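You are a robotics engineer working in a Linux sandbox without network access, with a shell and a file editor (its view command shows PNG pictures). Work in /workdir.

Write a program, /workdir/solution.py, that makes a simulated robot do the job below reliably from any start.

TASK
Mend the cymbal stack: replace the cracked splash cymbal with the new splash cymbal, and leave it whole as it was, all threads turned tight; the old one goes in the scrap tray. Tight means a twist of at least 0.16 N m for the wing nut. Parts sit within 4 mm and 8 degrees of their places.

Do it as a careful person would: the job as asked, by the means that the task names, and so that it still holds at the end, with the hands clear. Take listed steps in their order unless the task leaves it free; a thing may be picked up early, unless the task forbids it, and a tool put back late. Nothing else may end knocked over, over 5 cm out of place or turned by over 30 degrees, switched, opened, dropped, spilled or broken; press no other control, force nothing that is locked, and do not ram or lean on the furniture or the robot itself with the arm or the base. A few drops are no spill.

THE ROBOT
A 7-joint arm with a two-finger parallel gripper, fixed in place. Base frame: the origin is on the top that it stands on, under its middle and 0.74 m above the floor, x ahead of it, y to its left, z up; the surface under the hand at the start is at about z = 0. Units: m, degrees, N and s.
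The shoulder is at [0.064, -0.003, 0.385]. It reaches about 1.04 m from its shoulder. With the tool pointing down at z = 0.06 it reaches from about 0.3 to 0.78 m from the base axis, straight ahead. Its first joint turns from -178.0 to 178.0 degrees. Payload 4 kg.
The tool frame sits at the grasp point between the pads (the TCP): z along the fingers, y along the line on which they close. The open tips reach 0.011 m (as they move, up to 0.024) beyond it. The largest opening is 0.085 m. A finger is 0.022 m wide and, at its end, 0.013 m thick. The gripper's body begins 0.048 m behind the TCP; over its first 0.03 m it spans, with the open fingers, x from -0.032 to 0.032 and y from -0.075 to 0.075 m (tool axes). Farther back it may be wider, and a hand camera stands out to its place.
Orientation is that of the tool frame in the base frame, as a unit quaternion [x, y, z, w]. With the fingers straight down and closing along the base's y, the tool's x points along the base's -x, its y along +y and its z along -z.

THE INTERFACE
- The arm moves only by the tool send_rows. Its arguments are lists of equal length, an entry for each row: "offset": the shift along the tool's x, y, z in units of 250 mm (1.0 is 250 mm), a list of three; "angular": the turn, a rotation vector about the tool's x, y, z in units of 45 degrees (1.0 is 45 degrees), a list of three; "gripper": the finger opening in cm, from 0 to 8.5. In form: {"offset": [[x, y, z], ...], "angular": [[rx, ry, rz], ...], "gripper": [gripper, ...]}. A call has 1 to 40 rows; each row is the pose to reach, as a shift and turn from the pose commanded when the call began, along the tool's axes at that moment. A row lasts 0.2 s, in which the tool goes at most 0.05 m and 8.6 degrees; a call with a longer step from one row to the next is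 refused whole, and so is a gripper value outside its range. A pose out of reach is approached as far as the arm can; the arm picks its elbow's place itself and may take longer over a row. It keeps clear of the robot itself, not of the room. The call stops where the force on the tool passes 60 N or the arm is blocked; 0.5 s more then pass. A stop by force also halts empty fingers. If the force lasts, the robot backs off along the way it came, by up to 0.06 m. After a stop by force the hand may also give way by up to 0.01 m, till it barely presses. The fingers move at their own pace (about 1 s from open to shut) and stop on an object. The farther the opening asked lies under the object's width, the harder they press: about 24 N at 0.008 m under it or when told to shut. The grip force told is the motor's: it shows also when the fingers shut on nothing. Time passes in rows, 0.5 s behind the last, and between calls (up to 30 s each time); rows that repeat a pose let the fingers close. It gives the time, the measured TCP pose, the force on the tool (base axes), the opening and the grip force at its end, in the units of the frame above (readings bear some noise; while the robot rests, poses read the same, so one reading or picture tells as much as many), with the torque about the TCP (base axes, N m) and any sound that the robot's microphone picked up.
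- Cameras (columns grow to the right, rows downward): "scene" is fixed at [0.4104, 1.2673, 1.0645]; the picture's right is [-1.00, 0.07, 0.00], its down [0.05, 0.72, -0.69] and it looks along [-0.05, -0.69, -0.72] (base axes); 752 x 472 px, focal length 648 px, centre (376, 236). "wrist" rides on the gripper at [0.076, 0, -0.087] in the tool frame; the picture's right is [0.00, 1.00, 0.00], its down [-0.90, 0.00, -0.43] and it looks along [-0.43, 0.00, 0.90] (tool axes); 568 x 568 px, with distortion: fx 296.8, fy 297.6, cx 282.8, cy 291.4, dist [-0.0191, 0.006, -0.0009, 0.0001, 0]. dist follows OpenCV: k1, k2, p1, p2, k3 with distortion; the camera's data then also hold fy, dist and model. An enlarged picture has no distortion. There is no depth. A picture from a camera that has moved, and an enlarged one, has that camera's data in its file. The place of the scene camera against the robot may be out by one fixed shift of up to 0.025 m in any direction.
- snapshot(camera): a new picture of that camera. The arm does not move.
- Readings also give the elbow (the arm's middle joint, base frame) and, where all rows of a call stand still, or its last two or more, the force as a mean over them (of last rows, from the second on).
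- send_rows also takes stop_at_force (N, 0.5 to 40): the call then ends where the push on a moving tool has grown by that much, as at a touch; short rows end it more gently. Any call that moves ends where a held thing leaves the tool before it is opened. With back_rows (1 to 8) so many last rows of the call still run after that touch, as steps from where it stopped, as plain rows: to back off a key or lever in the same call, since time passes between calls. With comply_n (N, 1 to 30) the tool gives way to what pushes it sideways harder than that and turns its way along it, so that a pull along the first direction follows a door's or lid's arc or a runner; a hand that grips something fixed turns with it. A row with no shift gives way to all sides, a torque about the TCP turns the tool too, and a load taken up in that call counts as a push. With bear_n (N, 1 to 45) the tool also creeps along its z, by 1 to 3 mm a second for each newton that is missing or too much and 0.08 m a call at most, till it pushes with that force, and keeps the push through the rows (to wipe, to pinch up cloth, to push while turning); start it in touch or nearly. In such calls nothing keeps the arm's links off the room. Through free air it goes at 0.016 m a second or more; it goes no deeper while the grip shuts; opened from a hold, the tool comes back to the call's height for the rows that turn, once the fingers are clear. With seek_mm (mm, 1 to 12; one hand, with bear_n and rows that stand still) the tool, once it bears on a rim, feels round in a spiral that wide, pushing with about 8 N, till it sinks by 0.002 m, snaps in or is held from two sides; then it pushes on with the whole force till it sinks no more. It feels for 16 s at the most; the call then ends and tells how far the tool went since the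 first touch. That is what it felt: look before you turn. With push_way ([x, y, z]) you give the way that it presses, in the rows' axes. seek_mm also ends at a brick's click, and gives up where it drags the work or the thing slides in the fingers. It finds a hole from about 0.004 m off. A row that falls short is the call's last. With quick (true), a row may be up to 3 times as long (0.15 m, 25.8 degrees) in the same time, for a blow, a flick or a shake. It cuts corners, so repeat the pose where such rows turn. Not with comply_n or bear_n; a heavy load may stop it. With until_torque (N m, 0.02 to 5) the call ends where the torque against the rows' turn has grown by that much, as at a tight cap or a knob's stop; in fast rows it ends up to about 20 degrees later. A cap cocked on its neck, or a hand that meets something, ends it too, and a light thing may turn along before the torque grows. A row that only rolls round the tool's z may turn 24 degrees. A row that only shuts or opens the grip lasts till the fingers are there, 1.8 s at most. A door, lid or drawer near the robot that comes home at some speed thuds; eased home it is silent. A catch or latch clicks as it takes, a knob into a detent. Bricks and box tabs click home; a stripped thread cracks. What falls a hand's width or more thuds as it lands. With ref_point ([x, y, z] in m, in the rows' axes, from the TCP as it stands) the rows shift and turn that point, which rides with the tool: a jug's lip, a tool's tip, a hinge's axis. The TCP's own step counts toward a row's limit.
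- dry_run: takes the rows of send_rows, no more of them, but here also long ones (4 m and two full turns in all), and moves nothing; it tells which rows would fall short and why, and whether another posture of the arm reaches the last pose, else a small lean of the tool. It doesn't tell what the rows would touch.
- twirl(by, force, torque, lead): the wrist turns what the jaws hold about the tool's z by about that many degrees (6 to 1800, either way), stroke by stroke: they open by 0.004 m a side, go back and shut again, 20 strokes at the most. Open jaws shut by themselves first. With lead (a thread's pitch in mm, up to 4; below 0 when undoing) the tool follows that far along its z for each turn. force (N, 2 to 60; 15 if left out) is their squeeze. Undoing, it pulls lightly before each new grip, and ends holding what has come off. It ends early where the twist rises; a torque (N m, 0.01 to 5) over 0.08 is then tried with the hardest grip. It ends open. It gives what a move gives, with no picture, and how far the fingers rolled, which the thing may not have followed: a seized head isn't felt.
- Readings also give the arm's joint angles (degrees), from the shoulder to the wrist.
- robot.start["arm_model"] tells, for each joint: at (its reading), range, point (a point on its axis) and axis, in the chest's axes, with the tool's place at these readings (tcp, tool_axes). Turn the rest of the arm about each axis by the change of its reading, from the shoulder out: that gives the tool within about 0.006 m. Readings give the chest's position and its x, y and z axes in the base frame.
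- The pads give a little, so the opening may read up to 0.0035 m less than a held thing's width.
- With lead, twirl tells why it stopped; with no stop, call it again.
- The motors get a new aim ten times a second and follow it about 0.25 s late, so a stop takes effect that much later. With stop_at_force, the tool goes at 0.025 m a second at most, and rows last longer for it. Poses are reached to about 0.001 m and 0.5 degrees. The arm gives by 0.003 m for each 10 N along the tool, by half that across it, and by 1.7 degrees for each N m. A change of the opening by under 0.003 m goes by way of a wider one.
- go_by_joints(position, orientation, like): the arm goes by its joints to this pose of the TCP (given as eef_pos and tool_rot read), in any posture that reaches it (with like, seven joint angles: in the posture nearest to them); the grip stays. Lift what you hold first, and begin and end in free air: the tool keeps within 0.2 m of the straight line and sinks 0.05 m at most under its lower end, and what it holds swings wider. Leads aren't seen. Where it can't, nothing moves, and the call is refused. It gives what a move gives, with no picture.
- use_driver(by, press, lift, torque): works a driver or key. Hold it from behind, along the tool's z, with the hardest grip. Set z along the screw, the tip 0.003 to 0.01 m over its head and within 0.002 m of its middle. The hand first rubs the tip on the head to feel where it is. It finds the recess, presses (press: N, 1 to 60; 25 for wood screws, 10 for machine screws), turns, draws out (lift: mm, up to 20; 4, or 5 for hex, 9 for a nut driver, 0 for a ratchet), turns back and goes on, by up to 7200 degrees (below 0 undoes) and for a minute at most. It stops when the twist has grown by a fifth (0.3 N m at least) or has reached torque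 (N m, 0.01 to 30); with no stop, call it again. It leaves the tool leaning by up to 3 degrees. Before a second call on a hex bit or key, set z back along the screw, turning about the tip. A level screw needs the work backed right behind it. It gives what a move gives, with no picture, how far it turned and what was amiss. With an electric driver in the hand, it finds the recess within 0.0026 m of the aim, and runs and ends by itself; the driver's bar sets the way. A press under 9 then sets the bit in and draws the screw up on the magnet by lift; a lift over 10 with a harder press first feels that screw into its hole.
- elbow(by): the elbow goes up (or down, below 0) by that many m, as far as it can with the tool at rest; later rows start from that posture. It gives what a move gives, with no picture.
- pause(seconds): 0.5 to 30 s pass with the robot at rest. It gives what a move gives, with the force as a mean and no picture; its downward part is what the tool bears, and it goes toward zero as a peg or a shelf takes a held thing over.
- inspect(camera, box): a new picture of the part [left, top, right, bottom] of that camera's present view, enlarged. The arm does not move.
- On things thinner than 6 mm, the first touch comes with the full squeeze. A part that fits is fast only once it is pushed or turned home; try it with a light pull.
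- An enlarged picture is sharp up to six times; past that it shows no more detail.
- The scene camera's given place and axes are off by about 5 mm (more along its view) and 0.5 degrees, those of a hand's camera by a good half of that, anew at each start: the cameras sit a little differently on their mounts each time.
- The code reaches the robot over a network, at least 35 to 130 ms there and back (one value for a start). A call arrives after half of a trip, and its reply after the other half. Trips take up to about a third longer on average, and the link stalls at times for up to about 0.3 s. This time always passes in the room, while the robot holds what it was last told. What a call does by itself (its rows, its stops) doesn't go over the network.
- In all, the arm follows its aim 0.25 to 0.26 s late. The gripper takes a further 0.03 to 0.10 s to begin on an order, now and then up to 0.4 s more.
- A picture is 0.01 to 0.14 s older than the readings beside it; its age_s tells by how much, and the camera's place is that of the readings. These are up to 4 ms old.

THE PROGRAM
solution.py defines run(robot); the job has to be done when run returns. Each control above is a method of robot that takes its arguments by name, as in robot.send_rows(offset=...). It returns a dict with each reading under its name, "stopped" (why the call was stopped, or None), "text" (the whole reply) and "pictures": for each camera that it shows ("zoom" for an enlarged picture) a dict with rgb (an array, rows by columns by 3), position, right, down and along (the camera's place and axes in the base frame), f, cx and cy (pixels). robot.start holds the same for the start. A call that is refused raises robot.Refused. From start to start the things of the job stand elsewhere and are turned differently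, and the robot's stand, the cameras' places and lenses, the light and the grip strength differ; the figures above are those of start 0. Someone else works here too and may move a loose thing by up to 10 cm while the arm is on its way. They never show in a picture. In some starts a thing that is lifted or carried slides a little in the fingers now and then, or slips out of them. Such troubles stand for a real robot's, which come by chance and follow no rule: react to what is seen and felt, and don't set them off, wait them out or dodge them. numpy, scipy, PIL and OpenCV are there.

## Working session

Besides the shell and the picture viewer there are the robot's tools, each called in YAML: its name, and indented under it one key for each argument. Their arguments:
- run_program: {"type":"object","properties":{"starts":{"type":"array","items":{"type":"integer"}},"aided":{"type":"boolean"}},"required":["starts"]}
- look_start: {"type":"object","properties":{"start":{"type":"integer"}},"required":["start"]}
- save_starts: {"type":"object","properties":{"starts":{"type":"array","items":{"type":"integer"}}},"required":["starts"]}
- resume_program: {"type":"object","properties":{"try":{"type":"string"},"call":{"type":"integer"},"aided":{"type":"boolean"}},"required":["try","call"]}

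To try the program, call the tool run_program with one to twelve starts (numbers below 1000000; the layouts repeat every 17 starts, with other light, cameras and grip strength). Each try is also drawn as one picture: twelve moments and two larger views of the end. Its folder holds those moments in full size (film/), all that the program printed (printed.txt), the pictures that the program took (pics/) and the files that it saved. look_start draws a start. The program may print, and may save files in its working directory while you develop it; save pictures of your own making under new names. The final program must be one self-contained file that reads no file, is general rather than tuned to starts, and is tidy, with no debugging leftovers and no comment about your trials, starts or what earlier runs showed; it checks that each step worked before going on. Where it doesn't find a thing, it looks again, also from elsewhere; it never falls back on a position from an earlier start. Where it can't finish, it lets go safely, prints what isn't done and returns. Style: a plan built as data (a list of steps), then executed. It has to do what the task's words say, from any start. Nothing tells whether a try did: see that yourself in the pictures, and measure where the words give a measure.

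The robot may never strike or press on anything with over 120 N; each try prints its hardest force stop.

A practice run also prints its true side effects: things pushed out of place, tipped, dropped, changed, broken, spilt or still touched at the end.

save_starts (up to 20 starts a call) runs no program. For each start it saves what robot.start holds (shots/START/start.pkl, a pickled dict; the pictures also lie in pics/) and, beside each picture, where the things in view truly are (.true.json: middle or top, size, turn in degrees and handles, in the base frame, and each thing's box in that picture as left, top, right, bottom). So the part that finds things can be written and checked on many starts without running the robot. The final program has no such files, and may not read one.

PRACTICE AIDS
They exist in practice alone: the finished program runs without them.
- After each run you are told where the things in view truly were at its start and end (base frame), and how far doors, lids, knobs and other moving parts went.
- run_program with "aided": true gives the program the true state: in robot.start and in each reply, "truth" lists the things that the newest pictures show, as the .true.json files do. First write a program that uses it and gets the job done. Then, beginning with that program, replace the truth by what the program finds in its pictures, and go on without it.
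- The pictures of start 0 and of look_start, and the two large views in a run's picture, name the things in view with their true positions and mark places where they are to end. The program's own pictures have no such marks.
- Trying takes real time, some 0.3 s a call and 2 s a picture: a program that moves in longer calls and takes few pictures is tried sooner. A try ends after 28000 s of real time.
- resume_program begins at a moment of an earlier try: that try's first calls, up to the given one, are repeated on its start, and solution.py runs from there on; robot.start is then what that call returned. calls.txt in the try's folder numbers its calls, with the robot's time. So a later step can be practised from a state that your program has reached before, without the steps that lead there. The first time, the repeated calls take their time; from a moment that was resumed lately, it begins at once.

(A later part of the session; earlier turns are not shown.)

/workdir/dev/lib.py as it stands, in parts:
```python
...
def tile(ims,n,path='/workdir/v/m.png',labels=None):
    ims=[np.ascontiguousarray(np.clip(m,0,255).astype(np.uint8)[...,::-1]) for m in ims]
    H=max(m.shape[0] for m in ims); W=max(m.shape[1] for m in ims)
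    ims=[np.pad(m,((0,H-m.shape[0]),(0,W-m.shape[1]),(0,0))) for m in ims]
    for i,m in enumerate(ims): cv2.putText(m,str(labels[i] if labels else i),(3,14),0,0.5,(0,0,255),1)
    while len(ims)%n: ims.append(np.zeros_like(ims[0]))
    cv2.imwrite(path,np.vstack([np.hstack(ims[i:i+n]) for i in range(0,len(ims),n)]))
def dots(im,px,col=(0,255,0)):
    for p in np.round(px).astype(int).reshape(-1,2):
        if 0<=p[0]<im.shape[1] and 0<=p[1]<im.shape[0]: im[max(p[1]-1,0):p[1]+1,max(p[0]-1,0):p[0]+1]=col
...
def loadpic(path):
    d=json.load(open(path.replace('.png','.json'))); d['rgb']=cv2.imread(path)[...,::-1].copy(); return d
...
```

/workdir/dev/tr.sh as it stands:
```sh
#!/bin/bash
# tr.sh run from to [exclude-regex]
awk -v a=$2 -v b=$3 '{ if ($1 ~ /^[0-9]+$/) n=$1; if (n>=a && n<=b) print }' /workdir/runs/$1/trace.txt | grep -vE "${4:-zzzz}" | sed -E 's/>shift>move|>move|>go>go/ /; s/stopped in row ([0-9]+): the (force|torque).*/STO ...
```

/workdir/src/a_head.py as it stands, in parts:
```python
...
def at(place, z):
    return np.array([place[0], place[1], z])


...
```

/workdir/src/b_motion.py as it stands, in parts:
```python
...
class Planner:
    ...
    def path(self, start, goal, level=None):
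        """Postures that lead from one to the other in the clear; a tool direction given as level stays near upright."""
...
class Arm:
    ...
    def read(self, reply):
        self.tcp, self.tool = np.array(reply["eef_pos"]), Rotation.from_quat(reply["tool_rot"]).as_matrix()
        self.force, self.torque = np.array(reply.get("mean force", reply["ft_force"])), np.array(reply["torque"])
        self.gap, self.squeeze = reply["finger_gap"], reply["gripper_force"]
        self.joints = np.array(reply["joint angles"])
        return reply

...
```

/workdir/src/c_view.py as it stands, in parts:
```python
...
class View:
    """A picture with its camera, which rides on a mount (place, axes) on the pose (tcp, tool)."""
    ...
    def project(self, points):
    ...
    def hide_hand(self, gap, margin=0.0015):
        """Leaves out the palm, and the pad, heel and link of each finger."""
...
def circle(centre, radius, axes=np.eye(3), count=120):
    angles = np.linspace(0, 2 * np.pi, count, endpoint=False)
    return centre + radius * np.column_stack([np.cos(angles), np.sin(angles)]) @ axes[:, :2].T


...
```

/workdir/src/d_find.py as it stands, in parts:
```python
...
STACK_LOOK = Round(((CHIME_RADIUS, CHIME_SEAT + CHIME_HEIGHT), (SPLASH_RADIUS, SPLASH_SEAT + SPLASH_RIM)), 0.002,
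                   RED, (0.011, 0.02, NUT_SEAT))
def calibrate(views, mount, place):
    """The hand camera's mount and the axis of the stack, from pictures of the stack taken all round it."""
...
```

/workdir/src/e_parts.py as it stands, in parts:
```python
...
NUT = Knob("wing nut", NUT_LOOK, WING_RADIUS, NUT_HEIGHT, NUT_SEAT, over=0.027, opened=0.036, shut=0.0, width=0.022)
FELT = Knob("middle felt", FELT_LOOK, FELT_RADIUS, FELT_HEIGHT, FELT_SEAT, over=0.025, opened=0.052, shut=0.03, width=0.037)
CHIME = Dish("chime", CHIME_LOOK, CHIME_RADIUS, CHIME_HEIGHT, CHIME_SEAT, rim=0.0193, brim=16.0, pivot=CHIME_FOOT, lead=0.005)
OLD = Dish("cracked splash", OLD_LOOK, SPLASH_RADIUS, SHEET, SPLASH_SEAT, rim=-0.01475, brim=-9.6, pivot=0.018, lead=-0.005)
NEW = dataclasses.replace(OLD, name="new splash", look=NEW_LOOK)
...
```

```bash
cd /workdir && for s in 17 21 23 24 26 27 28 31; do echo == $s; dev/tr.sh 021_start$s 150 260 | grep -E "stack>(sink|wrapped>thread>sink|thread>sink)|TROUBLE|stack>go" | head -9; done
```

```text
== 17
166 330 stack>wrapped>thread>sink [292.3,411.9,142.5] h-22 F[0.1,0.6,0.3] T-0.02 g1.9/24 STOP10
173 338 stack>wrapped>thread>sink [291.8,410.9,142.1] h-20 F[-0.4,-0.2,0.6] T-0.03 g1.9/24 STOP10
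176 341 stack>wrapped>thread>sink [293.1,410.7,142.2] h-18 F[-0.3,0.8,-0.3] T-0.04 g1.9/24 STOP9
180 346 stack>wrapped>thread>sink [293.9,412.0,142.3] h-18 F[0.2,-0.5,0.0] T0.04 g1.9/24 STOP9
186 352 stack>wrapped>thread>sink [293.6,413.7,142.2] h-19 F[-0.2,-0.5,0.3] T-0.01 g1.9/23 STOP9
190 357 stack>wrapped>thread>sink [291.3,414.4,142.2] h-21 F[0.7,-0.1,0.4] T0.0 g1.9/24 STOP10
194 363 stack>wrapped>thread>sink [289.6,412.7,135.1] h-19 F[-3.3,0.0,0.1] T-0.05 g1.9/23 
195 364 stack>sink [289.4,412.5,121.4] h-19 F[-2.4,0.8,0.4] T0.01 g1.9/24 STOP5
 TROUBLE ('the new splash does not seat',)
== 21
176 352 stack>wrapped>thread>sink [292.7,411.7,142.6] h-19 F[0.7,0.8,0.5] T0.01 g2.3/37 STOP9
183 360 stack>wrapped>thread>sink [291.5,409.8,142.8] h-19 F[-0.2,-0.3,1.7] T-0.01 g2.3/37 STOP10
186 364 stack>wrapped>thread>sink [292.2,411.3,142.5] h-17 F[0.0,0.1,-0.4] T0.01 g2.3/38 STOP8
191 370 stack>wrapped>thread>sink [294.7,412.5,142.6] h-17 F[-0.5,-0.4,-0.9] T0.01 g2.3/38 STOP10
194 374 stack>wrapped>thread>sink [293.5,413.6,142.5] h-17 F[-0.8,-0.3,0.3] T-0.02 g2.3/38 STOP9
198 380 stack>wrapped>thread>sink [291.2,414.5,135.3] h-18 F[0.0,-0.2,-2.2] T-0.07 g2.3/38 
199 382 stack>sink [290.6,414.5,108.1] h-18 F[-2.0,-0.3,-0.9] T-0.04 g2.3/38 
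200 384 stack>sink [290.5,414.2,105.8] h-16 F[-0.5,0.6,-1.7] T-0.01 g2.3/37 STOP4
225 423 stack>wrapped>thread>sink [361.4,388.9,166.9] h-60 F[0.2,-0.5,0.2] T0.0 g36.9/42 
== 23
184 347 stack>wrapped>thread>sink [419.2,-295.9,134.5] h-115 F[-1.0,1.2,-2.8] T0.03 g2.2/29 
185 349 stack>sink [419.3,-295.1,107.1] h-115 F[-0.9,0.4,-1.0] T0.0 g2.2/29 
186 351 stack>sink [420.2,-295.4,105.5] h-115 F[-0.6,0.8,-1.3] T0.02 g2.2/30 STOP5
208 390 stack>wrapped>thread>sink [387.2,-360.3,165.5] h-0 F[0.1,-0.3,0.0] T0.02 g35.8/31 
209 392 stack>sink [387.9,-360.7,140.1] h0 F[2.3,-0.5,0.8] T-0.03 g35.8/30 
210 394 stack>sink [388.1,-359.7,134.2] h-0 F[0.1,-0.6,-0.5] T-0.01 g35.8/31 STOP9
236 430 stack>wrapped>thread>sink [431.2,-314.7,163.5] h48 F[-0.6,-0.2,-1.2] T-0.03 g1.7/29 
237 431 stack>sink [432.1,-315.3,150.4] h48 F[1.0,0.6,0.7] T-0.01 g1.7/29 STOP4
 TROUBLE ('the chime does not seat',)
== 24
 TROUBLE ('the new splash is no longer where it was',)
178 342 stack>wrapped>thread>sink [383.8,-259.4,135.7] h-118 F[-0.4,0.2,-0.4] T0.03 g2.3/36 
179 344 stack>sink [384.1,-259.7,107.6] h-118 F[-0.9,-0.4,-1.0] T0.03 g2.3/36 
180 347 stack>sink [383.7,-259.7,102.2] h-116 F[-0.6,-0.1,-0.2] T0.02 g2.3/36 STOP9
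205 381 stack>wrapped>thread>sink [353.6,-326.1,165.3] h-150 F[0.5,0.1,0.2] T0.01 g36.7/32 
206 383 stack>sink [353.6,-325.6,139.8] h-150 F[0.2,-0.2,0.5] T0.01 g36.7/32 
207 386 stack>sink [353.9,-325.9,133.9] h-150 F[-0.4,-0.5,0.7] T0.05 g36.7/33 STOP9
228 416 stack>wrapped>thread>sink [400.6,-283.9,163.1] h-139 F[0.4,0.5,-0.6] T-0.02 g2.0/36 
229 417 stack>sink [400.7,-284.1,147.8] h-139 F[0.0,0.4,-0.6] T0.01 g2.0/36 
== 26
174 347 stack>wrapped>thread>sink [292.6,412.8,141.9] h-19 F[-1.3,-0.5,0.9] T-0.02 g2.0/21 STOP9
178 352 stack>wrapped>thread>sink [291.2,409.7,142.3] h-17 F[-0.5,-0.4,0.4] T-0.01 g2.0/22 STOP9
182 357 stack>wrapped>thread>sink [293.1,410.7,142.1] h-19 F[0.2,-0.3,0.5] T0.01 g2.0/21 STOP9
186 362 stack>wrapped>thread>sink [294.3,411.5,141.8] h-19 F[0.0,-0.7,0.4] T0.04 g2.0/22 STOP9
190 366 stack>wrapped>thread>sink [293.8,414.0,142.4] h-19 F[0.0,0.9,-0.2] T0.02 g2.0/21 STOP9
194 372 stack>wrapped>thread>sink [290.7,414.2,138.4] h-19 F[-1.5,-0.9,-0.5] T-0.09 g2.0/21 STOP12
201 380 stack>wrapped>thread>sink [289.6,412.0,135.9] h-18 F[0.1,0.5,-1.8] T-0.03 g2.0/22 
202 382 stack>sink [289.6,411.8,122.3] h-18 F[-0.4,1.3,0.1] T0.04 g2.0/21 STOP6
 TROUBLE ('the new splash does not seat',)
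== 27
178 340 stack>wrapped>thread>sink [186.1,439.0,136.1] h154 F[0.8,0.4,-2.0] T-0.01 g2.1/36 
179 342 stack>sink [186.2,438.7,108.2] h154 F[-0.6,-0.4,-1.5] T-0.02 g2.1/36 
180 344 stack>sink [185.9,438.9,103.3] h153 F[0.2,-0.2,-0.9] T-0.02 g2.1/36 STOP8
205 381 stack>wrapped>thread>sink [120.3,469.7,166.9] h30 F[-0.8,0.6,-0.2] T0.01 g37.8/25 
206 383 stack>sink [119.4,470.6,140.2] h30 F[-0.1,-0.2,0.1] T-0.03 g37.8/25 
207 385 stack>sink [119.4,470.1,134.5] h30 F[-0.1,0.4,0.7] T0.03 g37.8/25 STOP8
234 419 stack>wrapped>thread>sink [178.8,447.9,170.4] h-20 F[-0.5,-0.9,-0.2] T0.01 g1.9/36 STOP9
241 426 stack>wrapped>thread>sink [178.6,446.3,170.2] h-20 F[0.3,0.1,0.9] T0.02 g1.9/36 STOP10
244 430 stack>wrapped>thread>sink [179.1,446.1,170.2] h-20 F[-0.6,-0.3,0.3] T0.01 g1.9/36 STOP8
== 28
178 357 stack>wrapped>thread>sink [354.4,-299.0,135.0] h-122 F[0.5,0.4,-1.5] T-0.02 g2.0/30 
179 359 stack>sink [355.0,-298.5,107.8] h-122 F[-0.2,0.4,-1.7] T-0.04 g2.0/30 
180 361 stack>sink [354.6,-298.8,101.7] h-122 F[0.6,0.3,0.4] T-0.02 g2.0/30 STOP9
207 405 stack>wrapped>thread>sink [318.2,-360.6,165.6] h-90 F[-0.4,-0.6,-0.4] T-0.03 g36.1/20 
208 407 stack>sink [318.7,-361.2,139.4] h-90 F[-0.6,-0.1,0.7] T0.03 g36.1/20 
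209 410 stack>sink [318.5,-361.1,133.8] h-90 F[0.1,0.5,0.2] T0.0 g36.1/21 STOP9
232 445 stack>wrapped>thread>sink [343.7,-303.6,163.7] h65 F[-0.1,0.5,-2.0] T0.0 g2.1/29 
233 446 stack>sink [344.3,-303.8,149.0] h65 F[-0.3,0.6,-1.5] T-0.01 g2.1/29 
234 449 stack>sink [344.2,-303.8,143.1] h65 F[-1.1,-0.3,0.5] T0.03 g2.1/29 STOP10
== 31
172 351 stack>wrapped>thread>sink [259.3,383.7,143.1] h-19 F[-0.5,-1.0,-1.1] T0.01 g2.1/20 
173 353 stack>sink [259.3,383.7,116.1] h-19 F[0.6,-0.5,-1.8] T-0.02 g2.1/19 
174 355 stack>sink [259.6,383.7,111.6] h-17 F[0.9,0.2,0.2] T0.01 g2.1/20 STOP7
193 384 stack>wrapped>thread>sink [324.6,354.3,166.0] h-120 F[-0.8,0.3,0.5] T0.01 g38.1/20 
194 386 stack>sink [325.0,353.9,140.1] h-120 F[0.5,0.2,0.4] T0.02 g38.1/19 
195 389 stack>sink [324.8,354.2,133.7] h-120 F[-0.9,0.7,0.6] T0.03 g38.1/20 STOP10
218 422 stack>wrapped>thread>sink [271.6,385.1,162.3] h-31 F[0.4,-0.1,-1.5] T-0.02 g2.3/19 
219 424 stack>sink [270.7,385.1,148.9] h-31 F[-1.6,-0.2,-0.6] T0.0 g2.3/20 
220 426 stack>sink [271.3,385.2,142.5] h-31 F[-0.7,-1.0,0.4] T0.02 g2.3/20 STOP9
```

```bash
cd /workdir && cat >> dev/lib.py <<'E'
def runpics(folder):
    meta=json.load(open(folder+'/meta.json')); calls=open(folder+'/calls.txt').read()
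    files=sorted(f for f in glob.glob(folder+'/pics/*.png') if not os.path.basename(f).startswith('000'))
    files.sort(key=lambda f:int(os.path.basename(f).split('_')[0]))
    assert len(files)==len(meta),(len(files),len(meta))
    for m,f in zip(meta,files):
        m['file']=f; m['tcp']=np.array(m['tcp']); m['tool']=Rotation.from_quat(m['rot']).as_matrix()
        m['T']={}
        for t in m['truth']: m['T'].setdefault(t['name'],[]).append(t)
    return meta
def metaview(m,mount=None):
    pic=loadpic(m['file']); v=View(pic,mount or [np.array(x) for x in m['mount']],m['tcp'],m['tool']); v.hide_hand(m['gap']); return v
E
cat > dev/t15.py <<'E'
exec(open('/workdir/dev/lib.py').read())
ims=[];lab=[]
for f in sorted(glob.glob('runs/021_*')):
    M=runpics(f); ms=[m for m in M if m['who'].startswith('measure')][:4]
    views=[metaview(m) for m in ms]; true=np.array(ms[0]['T']['cup chime'][0]['centre'])
    m0=[np.array(x) for x in ms[0]['mount']]
    mount,rod,ag=calibrate(views,m0,np.array(ms[0]['rod']))
    print(f[-7:],'guess',(np.array(ms[0]['rod'])-true)[:2]*1e3,'fit',(rod-true)[:2]*1e3,round(ag,2),'mount',(mount[0]-m0[0])*1e3,Rotation.from_matrix(mount[1]@m0[1].T).as_rotvec(degrees=True))
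    if f[-2:] in ('19','25'):
        for v in views:
            im=v.rgb.copy()
            for r,z in STACK_LOOK.rims: dots(im,v.project(circle(at(rod,z),r,count=60)))
            ims.append(cv2.resize(im,(400,400))); lab.append(f[-2:])
tile(ims,4,labels=lab)
E
python3 dev/t15.py
```

```text
start17 guess [ 1.3 -4.1] fit [-0.33 -0.06] 0.83 mount [ 6.07  1.43 -0.58] [-0.02 -0.16  0.21]
start18 guess [-1.2 -2.9] fit [0.13 0.51] 0.84 mount [-4.39 -0.18  2.72] [-0.02  0.06 -0.11]
start19 guess [ 5.6 -2.1] fit [ 5.25 -1.08] 0.43 mount [ 1.02 -0.24  0.68] [-0.09 -0.07  0.22]
start21 guess [1.9 2.2] fit [-0.32 -0.28] 0.83 mount [ 2.17 -2.99 -1.51] [-0.1  -0.16 -0.23]
start23 guess [1.9 0.4] fit [-0.02  0.51] 0.83 mount [ 2.24 -0.8   2.44] [-0.21 -0.23  0.45]
start24 guess [2.9 2.1] fit [ 0.55 -0.31] 0.85 mount [ 1.79  1.57 -5.05] [0.07 0.4  0.16]
start25 guess [-4.7  0.6] fit [-2.82  0.43] 0.46 mount [ 0.66 -0.62 -2.58] [-0.39 -0.14  0.47]
start26 guess [0.6 2.1] fit [-0.48 -0.11] 0.81 mount [-1.34 -0.73  6.66] [ 0.22 -0.09 -0.18]
start27 guess [ 2.9 -2.1] fit [ 0.06 -0.17] 0.83 mount [1.88 0.04 4.71] [-0.13  0.03 -0.06]
start28 guess [1.5 2.3] fit [0.   0.22] 0.84 mount [1.07 0.3  3.1 ] [ 0.13  0.09 -0.1 ]
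start30 guess [ 0.6 -1.3] fit [-0.47 -0.18] 0.85 mount [ 3.16 -1.02 -1.69] [ 0.04 -0.15  0.12]
start31 guess [-1.2 -0.7] fit [0.21 0.69] 0.86 mount [ 2.03 -0.18 -4.93] [-0.17  0.01  0.01]
```

View /workdir/v/m.png

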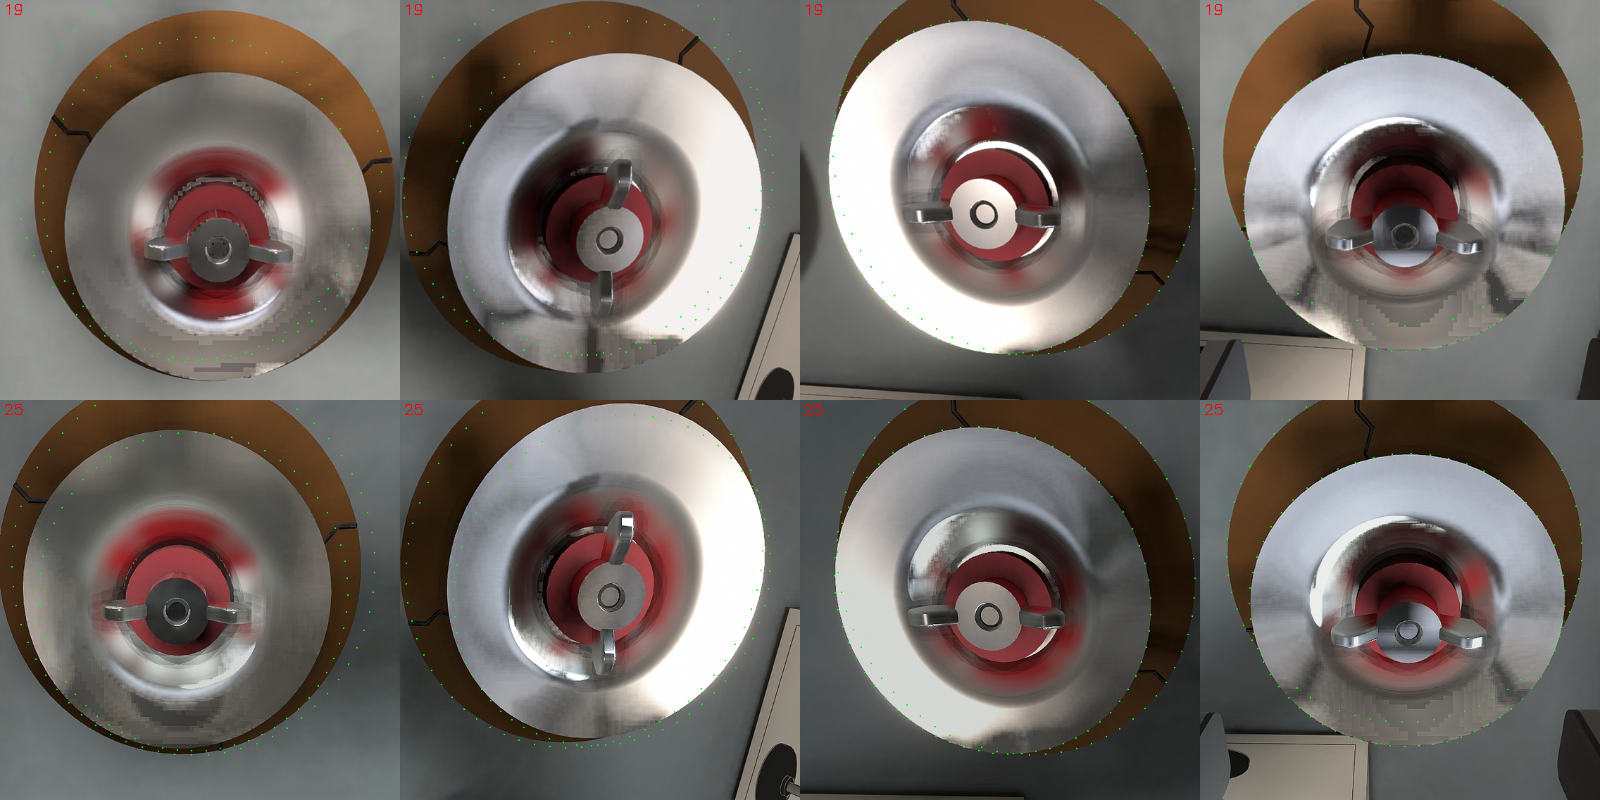

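```bash
cd /workdir && cat > dev/t16.py <<'E'
exec(open('/workdir/dev/lib.py').read())
name=sys.argv[1]; P={'new':NEW,'chime':CHIME,'felt':FELT,'nut':NUT}[name]
ims=[];lab=[]
for s in sys.argv[2:]:
    M=runpics('runs/021_start'+s)
    held=[i for i,m in enumerate(M) if m['hold'] and m['hold'][0]==P.name]
    i0=held[-4] if name!='new' else held[0]
    for i in (i0-1,i0,i0+1,i0+2,i0+3):
        m=M[i]; v=metaview(m); im=v.rgb.copy()
        if m['hold']:
            b=m['tcp']+m['tool']@np.array(m['hold'][1]); A=m['tool']@np.array(m['hold'][2])
            dots(im,v.project(circle(b+A[:,2]*(P.rim if isinstance(P,Dish) else P.top),P.radius,A,40)))
        ims.append(cv2.resize(im,(380,380),interpolation=cv2.INTER_AREA)); lab.append(s+' '+m['who'][-28:])
tile(ims,5,labels=lab)
E
python3 dev/t16.py new 17 23 27 31
```

```text
(no output)
```

View /workdir/v/m.png

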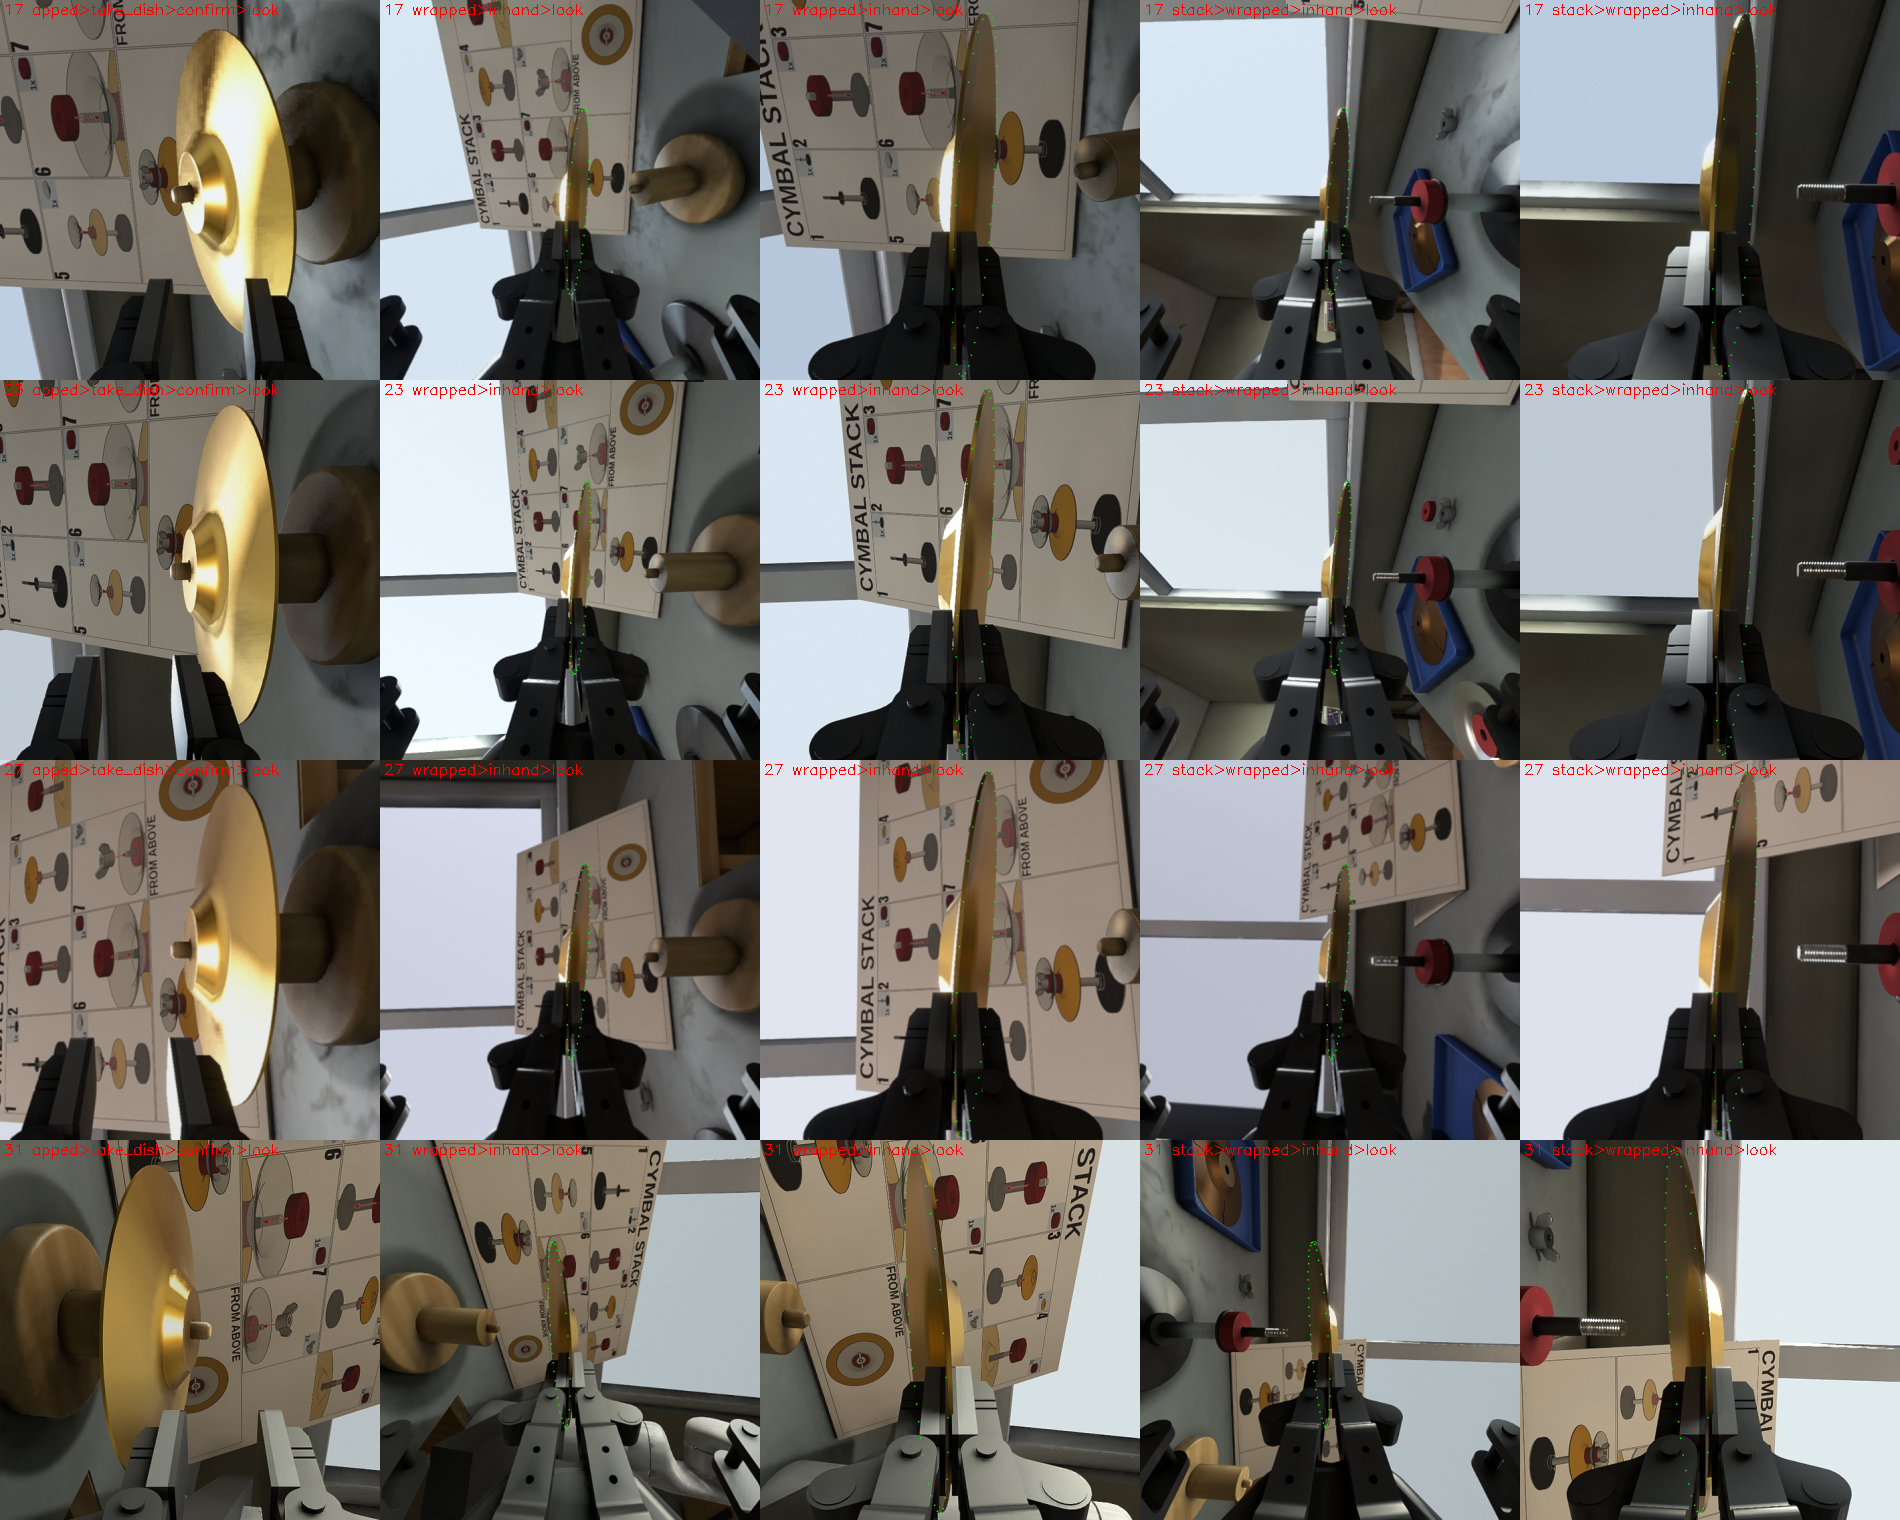

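```bash
cd /workdir && cat > dev/t17.py <<'E'
exec(open('/workdir/dev/lib.py').read())
NAMES={NEW.name:('new splash cymbal',0.007),OLD.name:('cracked splash cymbal',0.007),CHIME.name:('cup chime',-0.010),FELT.name:('cymbal felt',-0.006),NUT.name:('wing nut',-0.0115)}
out={}
for f in sorted(glob.glob(sys.argv[1])):
    for m in runpics(f):
        if m['hold'] and m['cam']=='wrist':
            n,dz=NAMES[m['hold'][0]]; A=m['tool']@np.array(m['hold'][2]); b=m['tcp']+m['tool']@np.array(m['hold'][1])
            if n not in m['T']: out.setdefault(m['hold'][0],{}).setdefault(f[-2:],[]).append('none'); continue
            t=min(m['T'][n],key=lambda t:np.linalg.norm(np.array(t['centre'])-b))
            e=m['tool'].T@(np.array(t['centre'])+dz*A[:,2]-b)*1e3*[1,m['hold'][3],1]
            pitch=-np.degrees(np.arcsin(m['tool'][2,2])); tilt=np.degrees(np.arccos(A[2,2]))
            o=out.setdefault(m['hold'][0],{}).setdefault(f[-2:],[])
            if len(o)<4: o.append(f"p{pitch:.0f} [{e[0]:.1f},{e[1]:.1f},{e[2]:.1f}] t{t['tilt']-tilt:.0f}")
for k,v in out.items():
    print(k)
    for s,o in v.items(): print('  ',s,' | '.join(o))
E
python3 dev/t17.py 'runs/021_*'
```

```text
wing nut
   17 p90 [0.2,-0.3,0.6] t-0 | p90 [0.6,0.3,-0.6] t0 | p90 [-0.2,0.3,-0.1] t-0
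   18 p90 [-0.3,0.0,0.7] t-0
   21 p90 [0.4,-0.7,0.5] t-0 | p90 [-0.1,-0.3,0.3] t-0 | p90 [0.5,0.0,-0.1] t-0
   23 p90 [-0.1,0.1,0.6] t-0 | p90 [1.0,0.1,0.4] tnan | p90 [0.2,0.1,-0.3] t-0
   24 p90 [-0.3,0.2,0.9] t-0 | p90 [0.4,0.3,-0.0] t-0 | p90 [0.7,-0.2,0.1] t-0
   25 p90 [1.6,0.5,2.4] t-0
   26 p90 [-0.9,-0.0,0.4] t-0
   27 pnan [-1.3,0.1,-0.3] t-0 | p90 [0.6,0.2,-0.2] t0 | p90 [0.5,-0.2,0.1] t-0
   28 p90 [0.6,-0.3,0.8] t1 | p90 [0.1,-0.2,0.3] t0 | p90 [0.1,-0.1,-0.3] t-0
   30 p90 [0.0,-0.1,0.6] t1
   31 p90 [0.3,-0.0,-0.0] t1 | p90 [0.0,-0.1,0.0] t-0 | p90 [0.1,-0.5,-0.1] t-0
chime
   17 p16 [0.1,0.0,0.2] t-0 | p40 [0.3,-0.4,1.1] t0 | p16 [-0.1,-0.0,1.7] t-0
   18 p16 [-0.3,-0.5,0.6] t-0
   21 p16 [0.0,-0.9,-0.4] t-0 | p40 [0.5,0.1,0.8] t-0 | p16 [-0.3,-1.0,1.4] t1
   23 p16 [-0.6,-0.9,1.6] t-0 | p40 [-0.4,-0.1,1.4] t-0 | p16 [-0.6,-0.1,0.8] t-0 | p16 [-0.8,0.1,1.1] t-0
   24 p16 [-0.1,-0.4,1.5] t-0 | p40 [-1.2,-0.2,1.1] t-0 | p16 [-1.6,0.0,0.8] t1
   25 p16 [1.0,-0.7,0.2] t1
   26 p16 [-0.2,-0.1,1.7] t-0
   27 p16 [-0.2,-0.2,0.1] t1 | p40 [2.8,-0.7,-3.7] t-0 | p16 [3.0,-0.5,-3.5] t1 | p16 [2.9,0.2,-3.2] t1
   28 p16 [-0.3,0.2,-0.4] t1 | p40 [1.2,-0.9,1.0] t-0 | p16 [0.7,-0.0,1.2] t1
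   30 p16 [1.0,-0.2,0.9] t1
   31 p16 [1.1,0.2,0.8] t1 | p40 [-0.1,0.6,1.0] t-0 | p16 [-0.4,-0.4,1.0] t-0
middle felt
   17 p90 [-0.3,-0.5,0.1] tnan | p90 [-0.0,-0.3,-0.0] tnan | p90 [-0.3,0.3,-0.0] tnan
   18 p90 [-0.8,-0.5,0.2] tnan
   21 p90 [0.0,-0.5,0.2] t-0 | p90 [0.0,0.2,-0.1] t0 | p90 [-0.5,0.3,0.2] t0
   23 p90 [0.0,-0.2,0.2] t-0 | p90 [-0.0,0.3,-0.0] t-0 | p90 [-0.3,-0.5,-0.1] t-0
   24 p90 [0.3,0.5,-0.7] tnan | p90 [1.3,-0.3,-0.5] tnan | p90 [0.1,0.3,0.4] tnan
   25 p90 [1.6,0.4,0.5] t-0
   26 p90 [-0.1,0.3,0.5] tnan
   27 p90 [0.0,-0.0,-0.3] tnan | p90 [0.1,-0.1,-0.5] tnan | p90 [0.5,0.5,0.1] t-0
   28 p90 [0.0,-0.3,0.1] tnan | p90 [0.6,0.1,-0.3] t-0 | p90 [-0.2,0.6,-0.3] t-0
   30 p90 [0.8,0.3,-0.2] t-0
   31 p90 [0.1,0.4,-0.4] t-0 | p90 [-0.1,0.0,-0.4] t-0 | p90 [0.8,-0.1,-0.8] t-0
cracked splash
   17 p-3 [0.6,0.5,0.8] t0
   18 p-3 [-0.1,0.1,0.7] t0
   21 p3 [0.1,0.3,-0.3] t-1
   23 p-3 [1.4,0.4,0.2] t0
   24 p-3 [0.5,0.8,0.1] t0
   25 p-3 [-0.3,-0.2,0.2] t0
   26 p3 [-0.3,0.4,0.3] t0
   27 p-3 [0.7,0.8,-0.5] t-1
   28 p-3 [0.6,0.3,1.0] t-1
   30 p-3 [1.7,0.5,0.6] t0
   31 p3 [-0.2,0.5,-0.5] t0
new splash
   17 p21 [-0.6,-0.4,4.5] t0 | p-3 [-0.3,0.3,5.3] t0 | p-3 [-0.6,-0.0,4.4] t0 | p-3 [-0.6,0.2,5.1] t0
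   21 p21 [1.3,0.3,3.9] t-1 | p-3 [1.8,0.1,3.7] t-1
   23 p3 [0.5,0.7,0.6] t0 | p-3 [0.2,-0.0,0.6] t-0
   24 p3 [0.4,1.0,-0.4] t0 | p-3 [-0.0,0.2,-0.5] t0
   25 p3 [-0.6,0.4,-2.8] t-1 | p-3 [-1.1,0.7,-2.6] t-0 | p-3 [-1.6,0.7,-2.4] t-1 | p-3 [-1.4,0.2,-2.0] t-1
   26 p21 [-0.3,0.2,4.6] t0 | p-3 [0.1,-0.4,4.4] t1 | p-3 [0.0,0.1,4.0] t0 | p-3 [-0.6,-0.4,4.0] t1
   27 p3 [-0.3,0.7,0.3] t-1 | p-3 [0.4,-0.0,0.7] t0
   28 p3 [-0.9,-0.3,0.1] t0 | p-3 [-1.0,0.1,-0.2] t1
   31 p9 [1.1,-0.2,-0.5] t1 | p3 [0.6,-0.2,-0.2] t0/workdir/dev/t17.py:11: RuntimeWarning: invalid value encountered in arccos
  pitch=-np.degrees(np.arcsin(m['tool'][2,2])); tilt=np.degrees(np.arccos(A[2,2]))
/workdir/dev/t17.py:11: RuntimeWarning: invalid value encountered in arcsin
  pitch=-np.degrees(np.arcsin(m['tool'][2,2])); tilt=np.degrees(np.arccos(A[2,2]))
```

```bash
cd /workdir && python3 dev/t16.py chime 17 23 27 31
```

```text
(no output)
```

View /workdir/v/m.png

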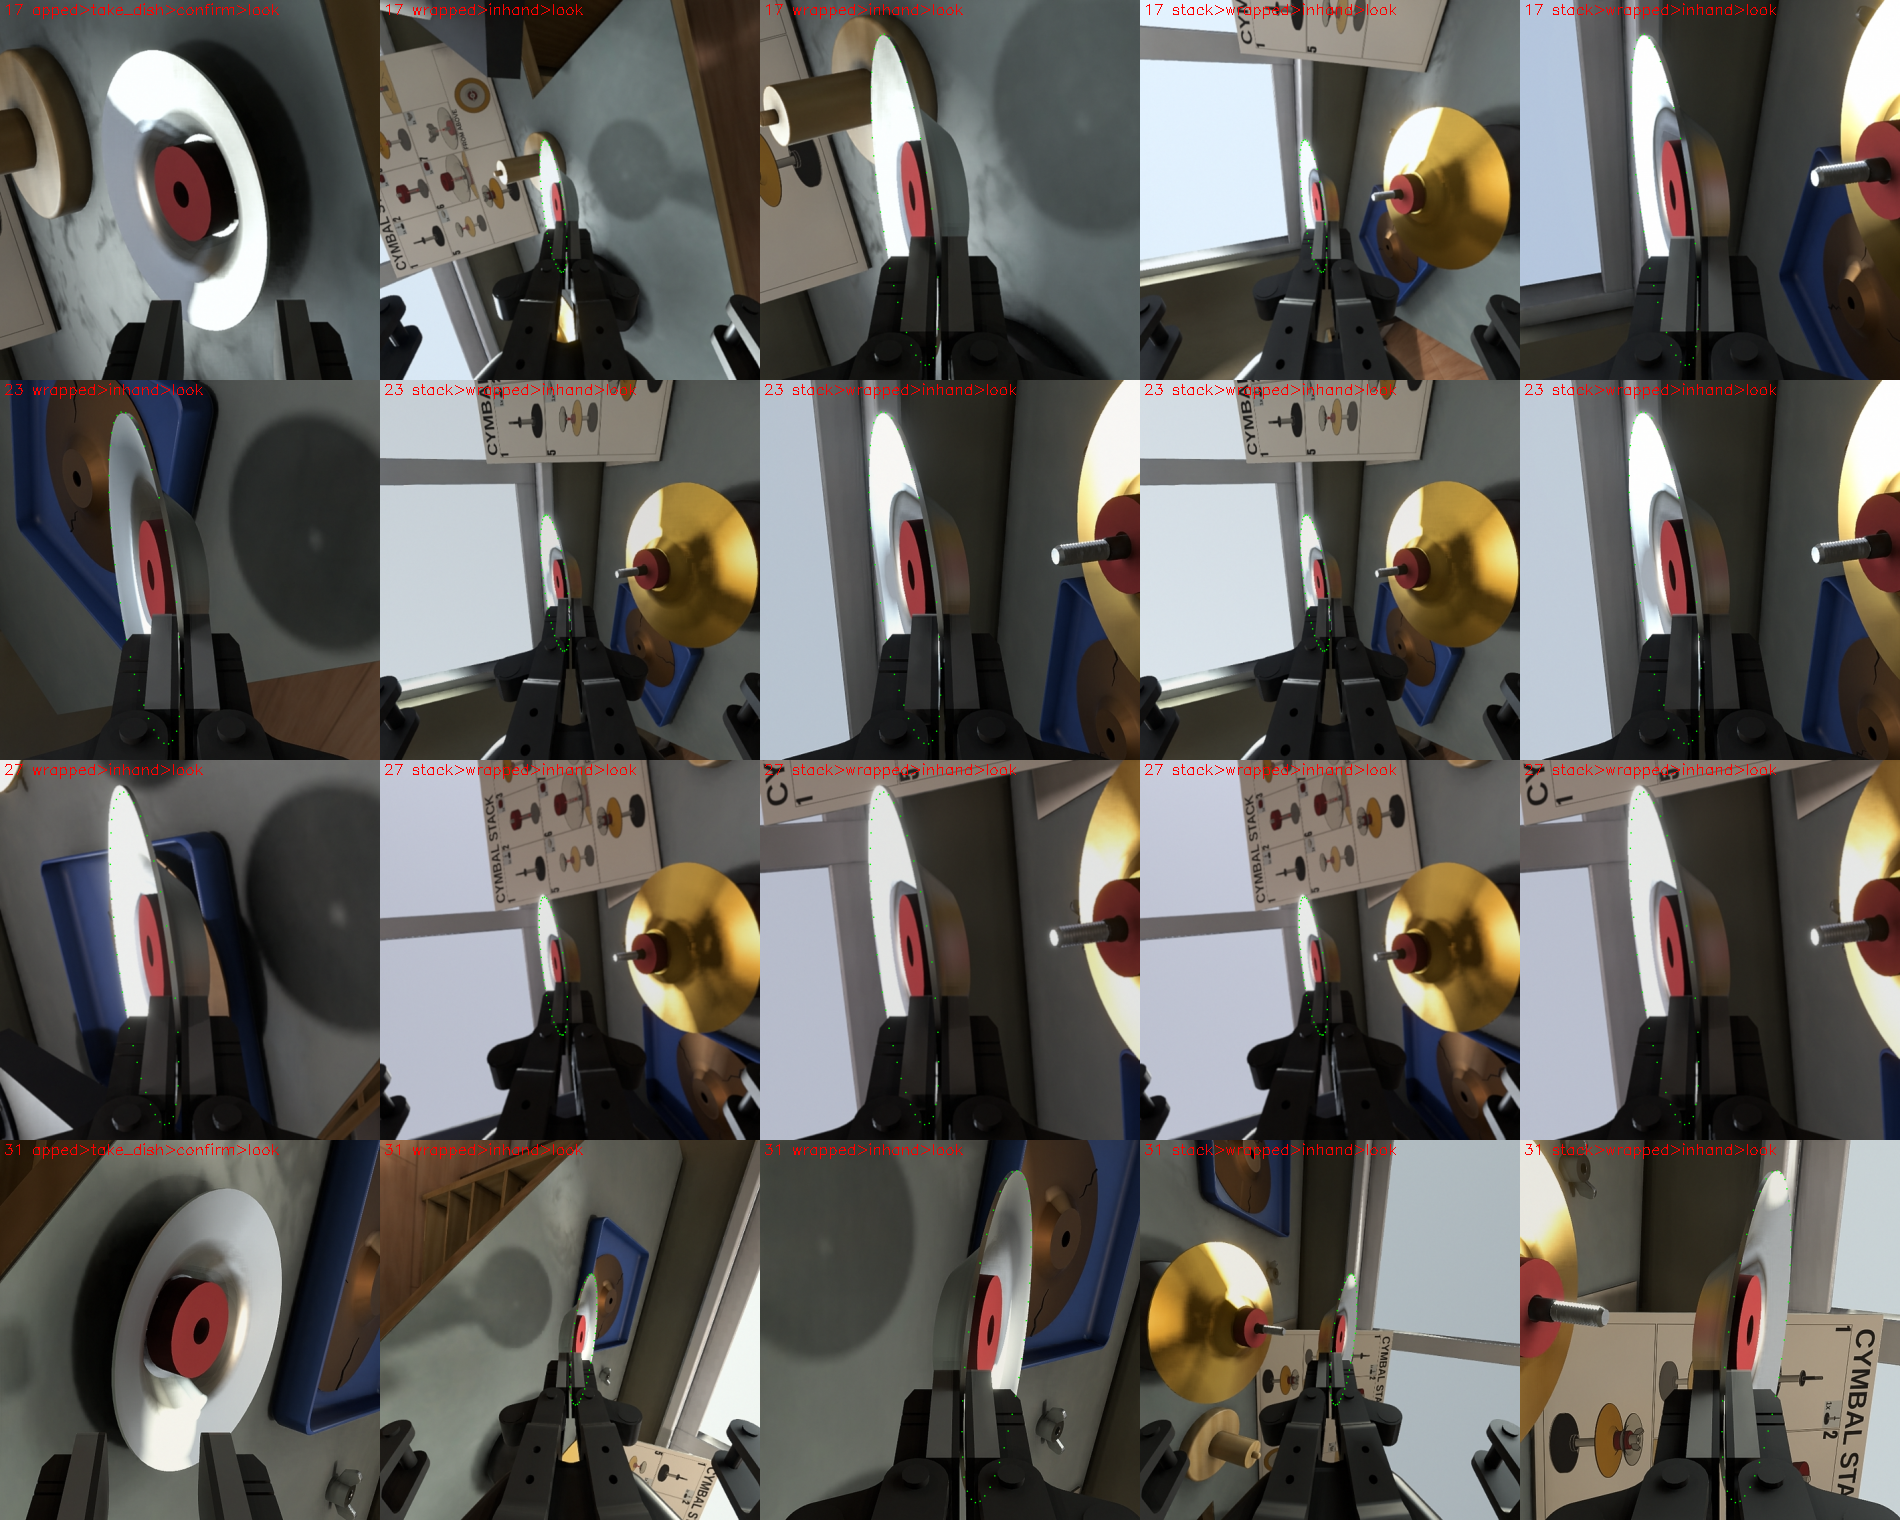

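```bash
cd /workdir && for s in 27 18 30 31; do echo == $s; dev/tr.sh 021_start$s 100 200 | grep -E " scrap" | tail -8; done; python3 - <<'E'
exec(open('/workdir/dev/lib.py').read())
for s in (17,18,25,27,30,31):
    last={}
    for m in runpics(f'runs/021_start{s}'):
        for n in ('scrap tray','cymbal stand','cymbal holder'):
            for t in m['T'].get(n,[])[:1]:
                p=np.array(t.get('centre',t.get('top')))[:2]
                if n in last and np.linalg.norm(p-last[n][0])>0.0016: print(s,n,last[n],'->',p*1e3,m['n'],m['who'][:40])
                last[n]=(p,m['n'])
E
```

```text
== 27
145 289 scrap [85.2,313.4,81.9] h20 F[0.5,0.0,-0.8] T0.01 g2.0/36 
146 292 scrap [85.7,278.4,77.8] h20 F[-1.0,-0.1,-1.8] T-0.02 g2.0/36 
147 294 scrap [86.6,278.2,68.0] h21 F[-1.2,0.2,-0.7] T0.0 g2.0/36 STOP7
148 295 scrap>grip [86.5,278.2,67.9] h19 F[-0.1,0.0,-0.5] T0.0 g16.1/0 
149 297 scrap [93.9,280.6,60.3] h19 F[-0.3,1.2,2.1] T0.01 g15.5/0 STOP5
150 298 scrap [115.0,289.0,61.9] h19 F[-1.0,0.0,1.8] T0.0 g15.5/0 
151 300 scrap [143.0,299.2,62.3] h19 F[-1.1,-0.8,2.6] T-0.02 g15.4/0 
152 302 scrap [171.1,308.1,149.5] h19 F[0.1,0.5,0.5] T0.01 g15.8/0 
== 18
140 287 scrap [506.1,-536.5,93.5] h70 F[-0.1,-0.1,-1.2] T0.0 g1.9/18 
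141 288 scrap [505.8,-537.3,87.6] h70 F[0.3,-0.8,-1.4] T-0.01 g1.9/17 
142 290 scrap [506.1,-537.2,79.2] h70 F[-0.1,0.2,0.1] T0.02 g1.9/17 STOP7
143 291 scrap>grip [506.2,-536.7,79.2] h70 F[0.0,-0.0,-0.7] T-0.03 g16.2/0 
144 292 scrap [510.2,-526.4,66.8] h70 F[-0.7,0.0,-1.4] T0.02 g16.2/0 
145 294 scrap [516.3,-510.1,62.1] h70 F[-0.2,-0.6,1.5] T-0.01 g15.3/0 
146 296 scrap [526.5,-481.6,62.1] h70 F[0.0,-0.3,1.6] T-0.01 g15.3/0 
147 298 scrap [536.5,-452.8,151.7] h70 F[0.3,-0.5,-0.4] T0.02 g15.9/0 
== 30
139 289 scrap [579.4,519.7,93.6] h160 F[-0.4,-0.5,-1.1] T-0.01 g2.6/21 
140 290 scrap [579.4,520.2,88.9] h160 F[0.5,0.5,-0.7] T0.0 g2.6/21 
141 292 scrap [578.7,520.1,80.2] h160 F[0.1,0.5,0.2] T0.02 g2.6/21 STOP7
142 293 scrap>grip [578.7,519.5,80.0] h160 F[-0.2,0.1,-0.3] T0.03 g16.1/0 
143 295 scrap [567.0,523.8,68.8] h160 F[0.7,0.1,-0.9] T-0.04 g16.1/0 
144 297 scrap [550.4,529.2,62.2] h160 F[-0.7,-0.2,-1.0] T0.02 g16.1/1 
145 299 scrap [522.0,540.5,61.8] h160 F[-1.0,0.9,1.4] T0.01 g16.1/0 
146 300 scrap [493.3,550.0,150.5] h160 F[-0.2,-1.8,0.2] T0.05 g16.1/0 
== 31
144 303 scrap [552.0,442.9,92.9] h-30 F[-0.8,-0.9,-2.2] T0.03 g2.5/20 
145 304 scrap [552.0,443.7,88.2] h-29 F[-0.5,-0.1,-1.5] T-0.03 g2.5/20 
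146 306 scrap [551.8,444.0,79.5] h-30 F[-0.4,0.7,-0.5] T-0.02 g2.5/20 STOP7
147 307 scrap>grip [551.9,443.9,79.6] h-29 F[-0.2,-0.2,-0.6] T-0.01 g16.0/0 
148 309 scrap [541.4,450.1,67.3] h-29 F[-0.1,0.3,-0.5] T-0.02 g16.0/0 
149 311 scrap [525.7,459.5,61.6] h-29 F[0.1,-0.3,-0.9] T0.04 g16.0/0 
150 313 scrap [500.1,473.7,63.5] h-29 F[-0.2,0.4,0.3] T0.02 g16.0/0 
151 314 scrap [475.1,488.6,149.6] h-29 F[0.5,-1.1,-0.5] T0.01 g16.0/0 
18 scrap tray (array([ 0.49, -0.59]), 137) -> [ 496. -563.] 150 wrapped>take_dish>locate>look_down>look
25 cymbal stand (array([0.53, 0.02]), 15) -> [528.  22.] 126 wrapped>inhand>look
27 scrap tray (array([0.03, 0.24]), 142) -> [ 72. 258.] 155 wrapped>take_dish>locate>look_down>look
27 scrap tray (array([0.07, 0.26]), 215) -> [ 70. 259.] 226 wrapped>inhand>look
27 cymbal stand (array([0.12, 0.47]), 337) -> [123. 468.] 416 check>look_down>look
30 scrap tray (array([0.63, 0.5 ]), 136) -> [617. 508.] 149 wrapped>take_dish>locate>look_down>look
```

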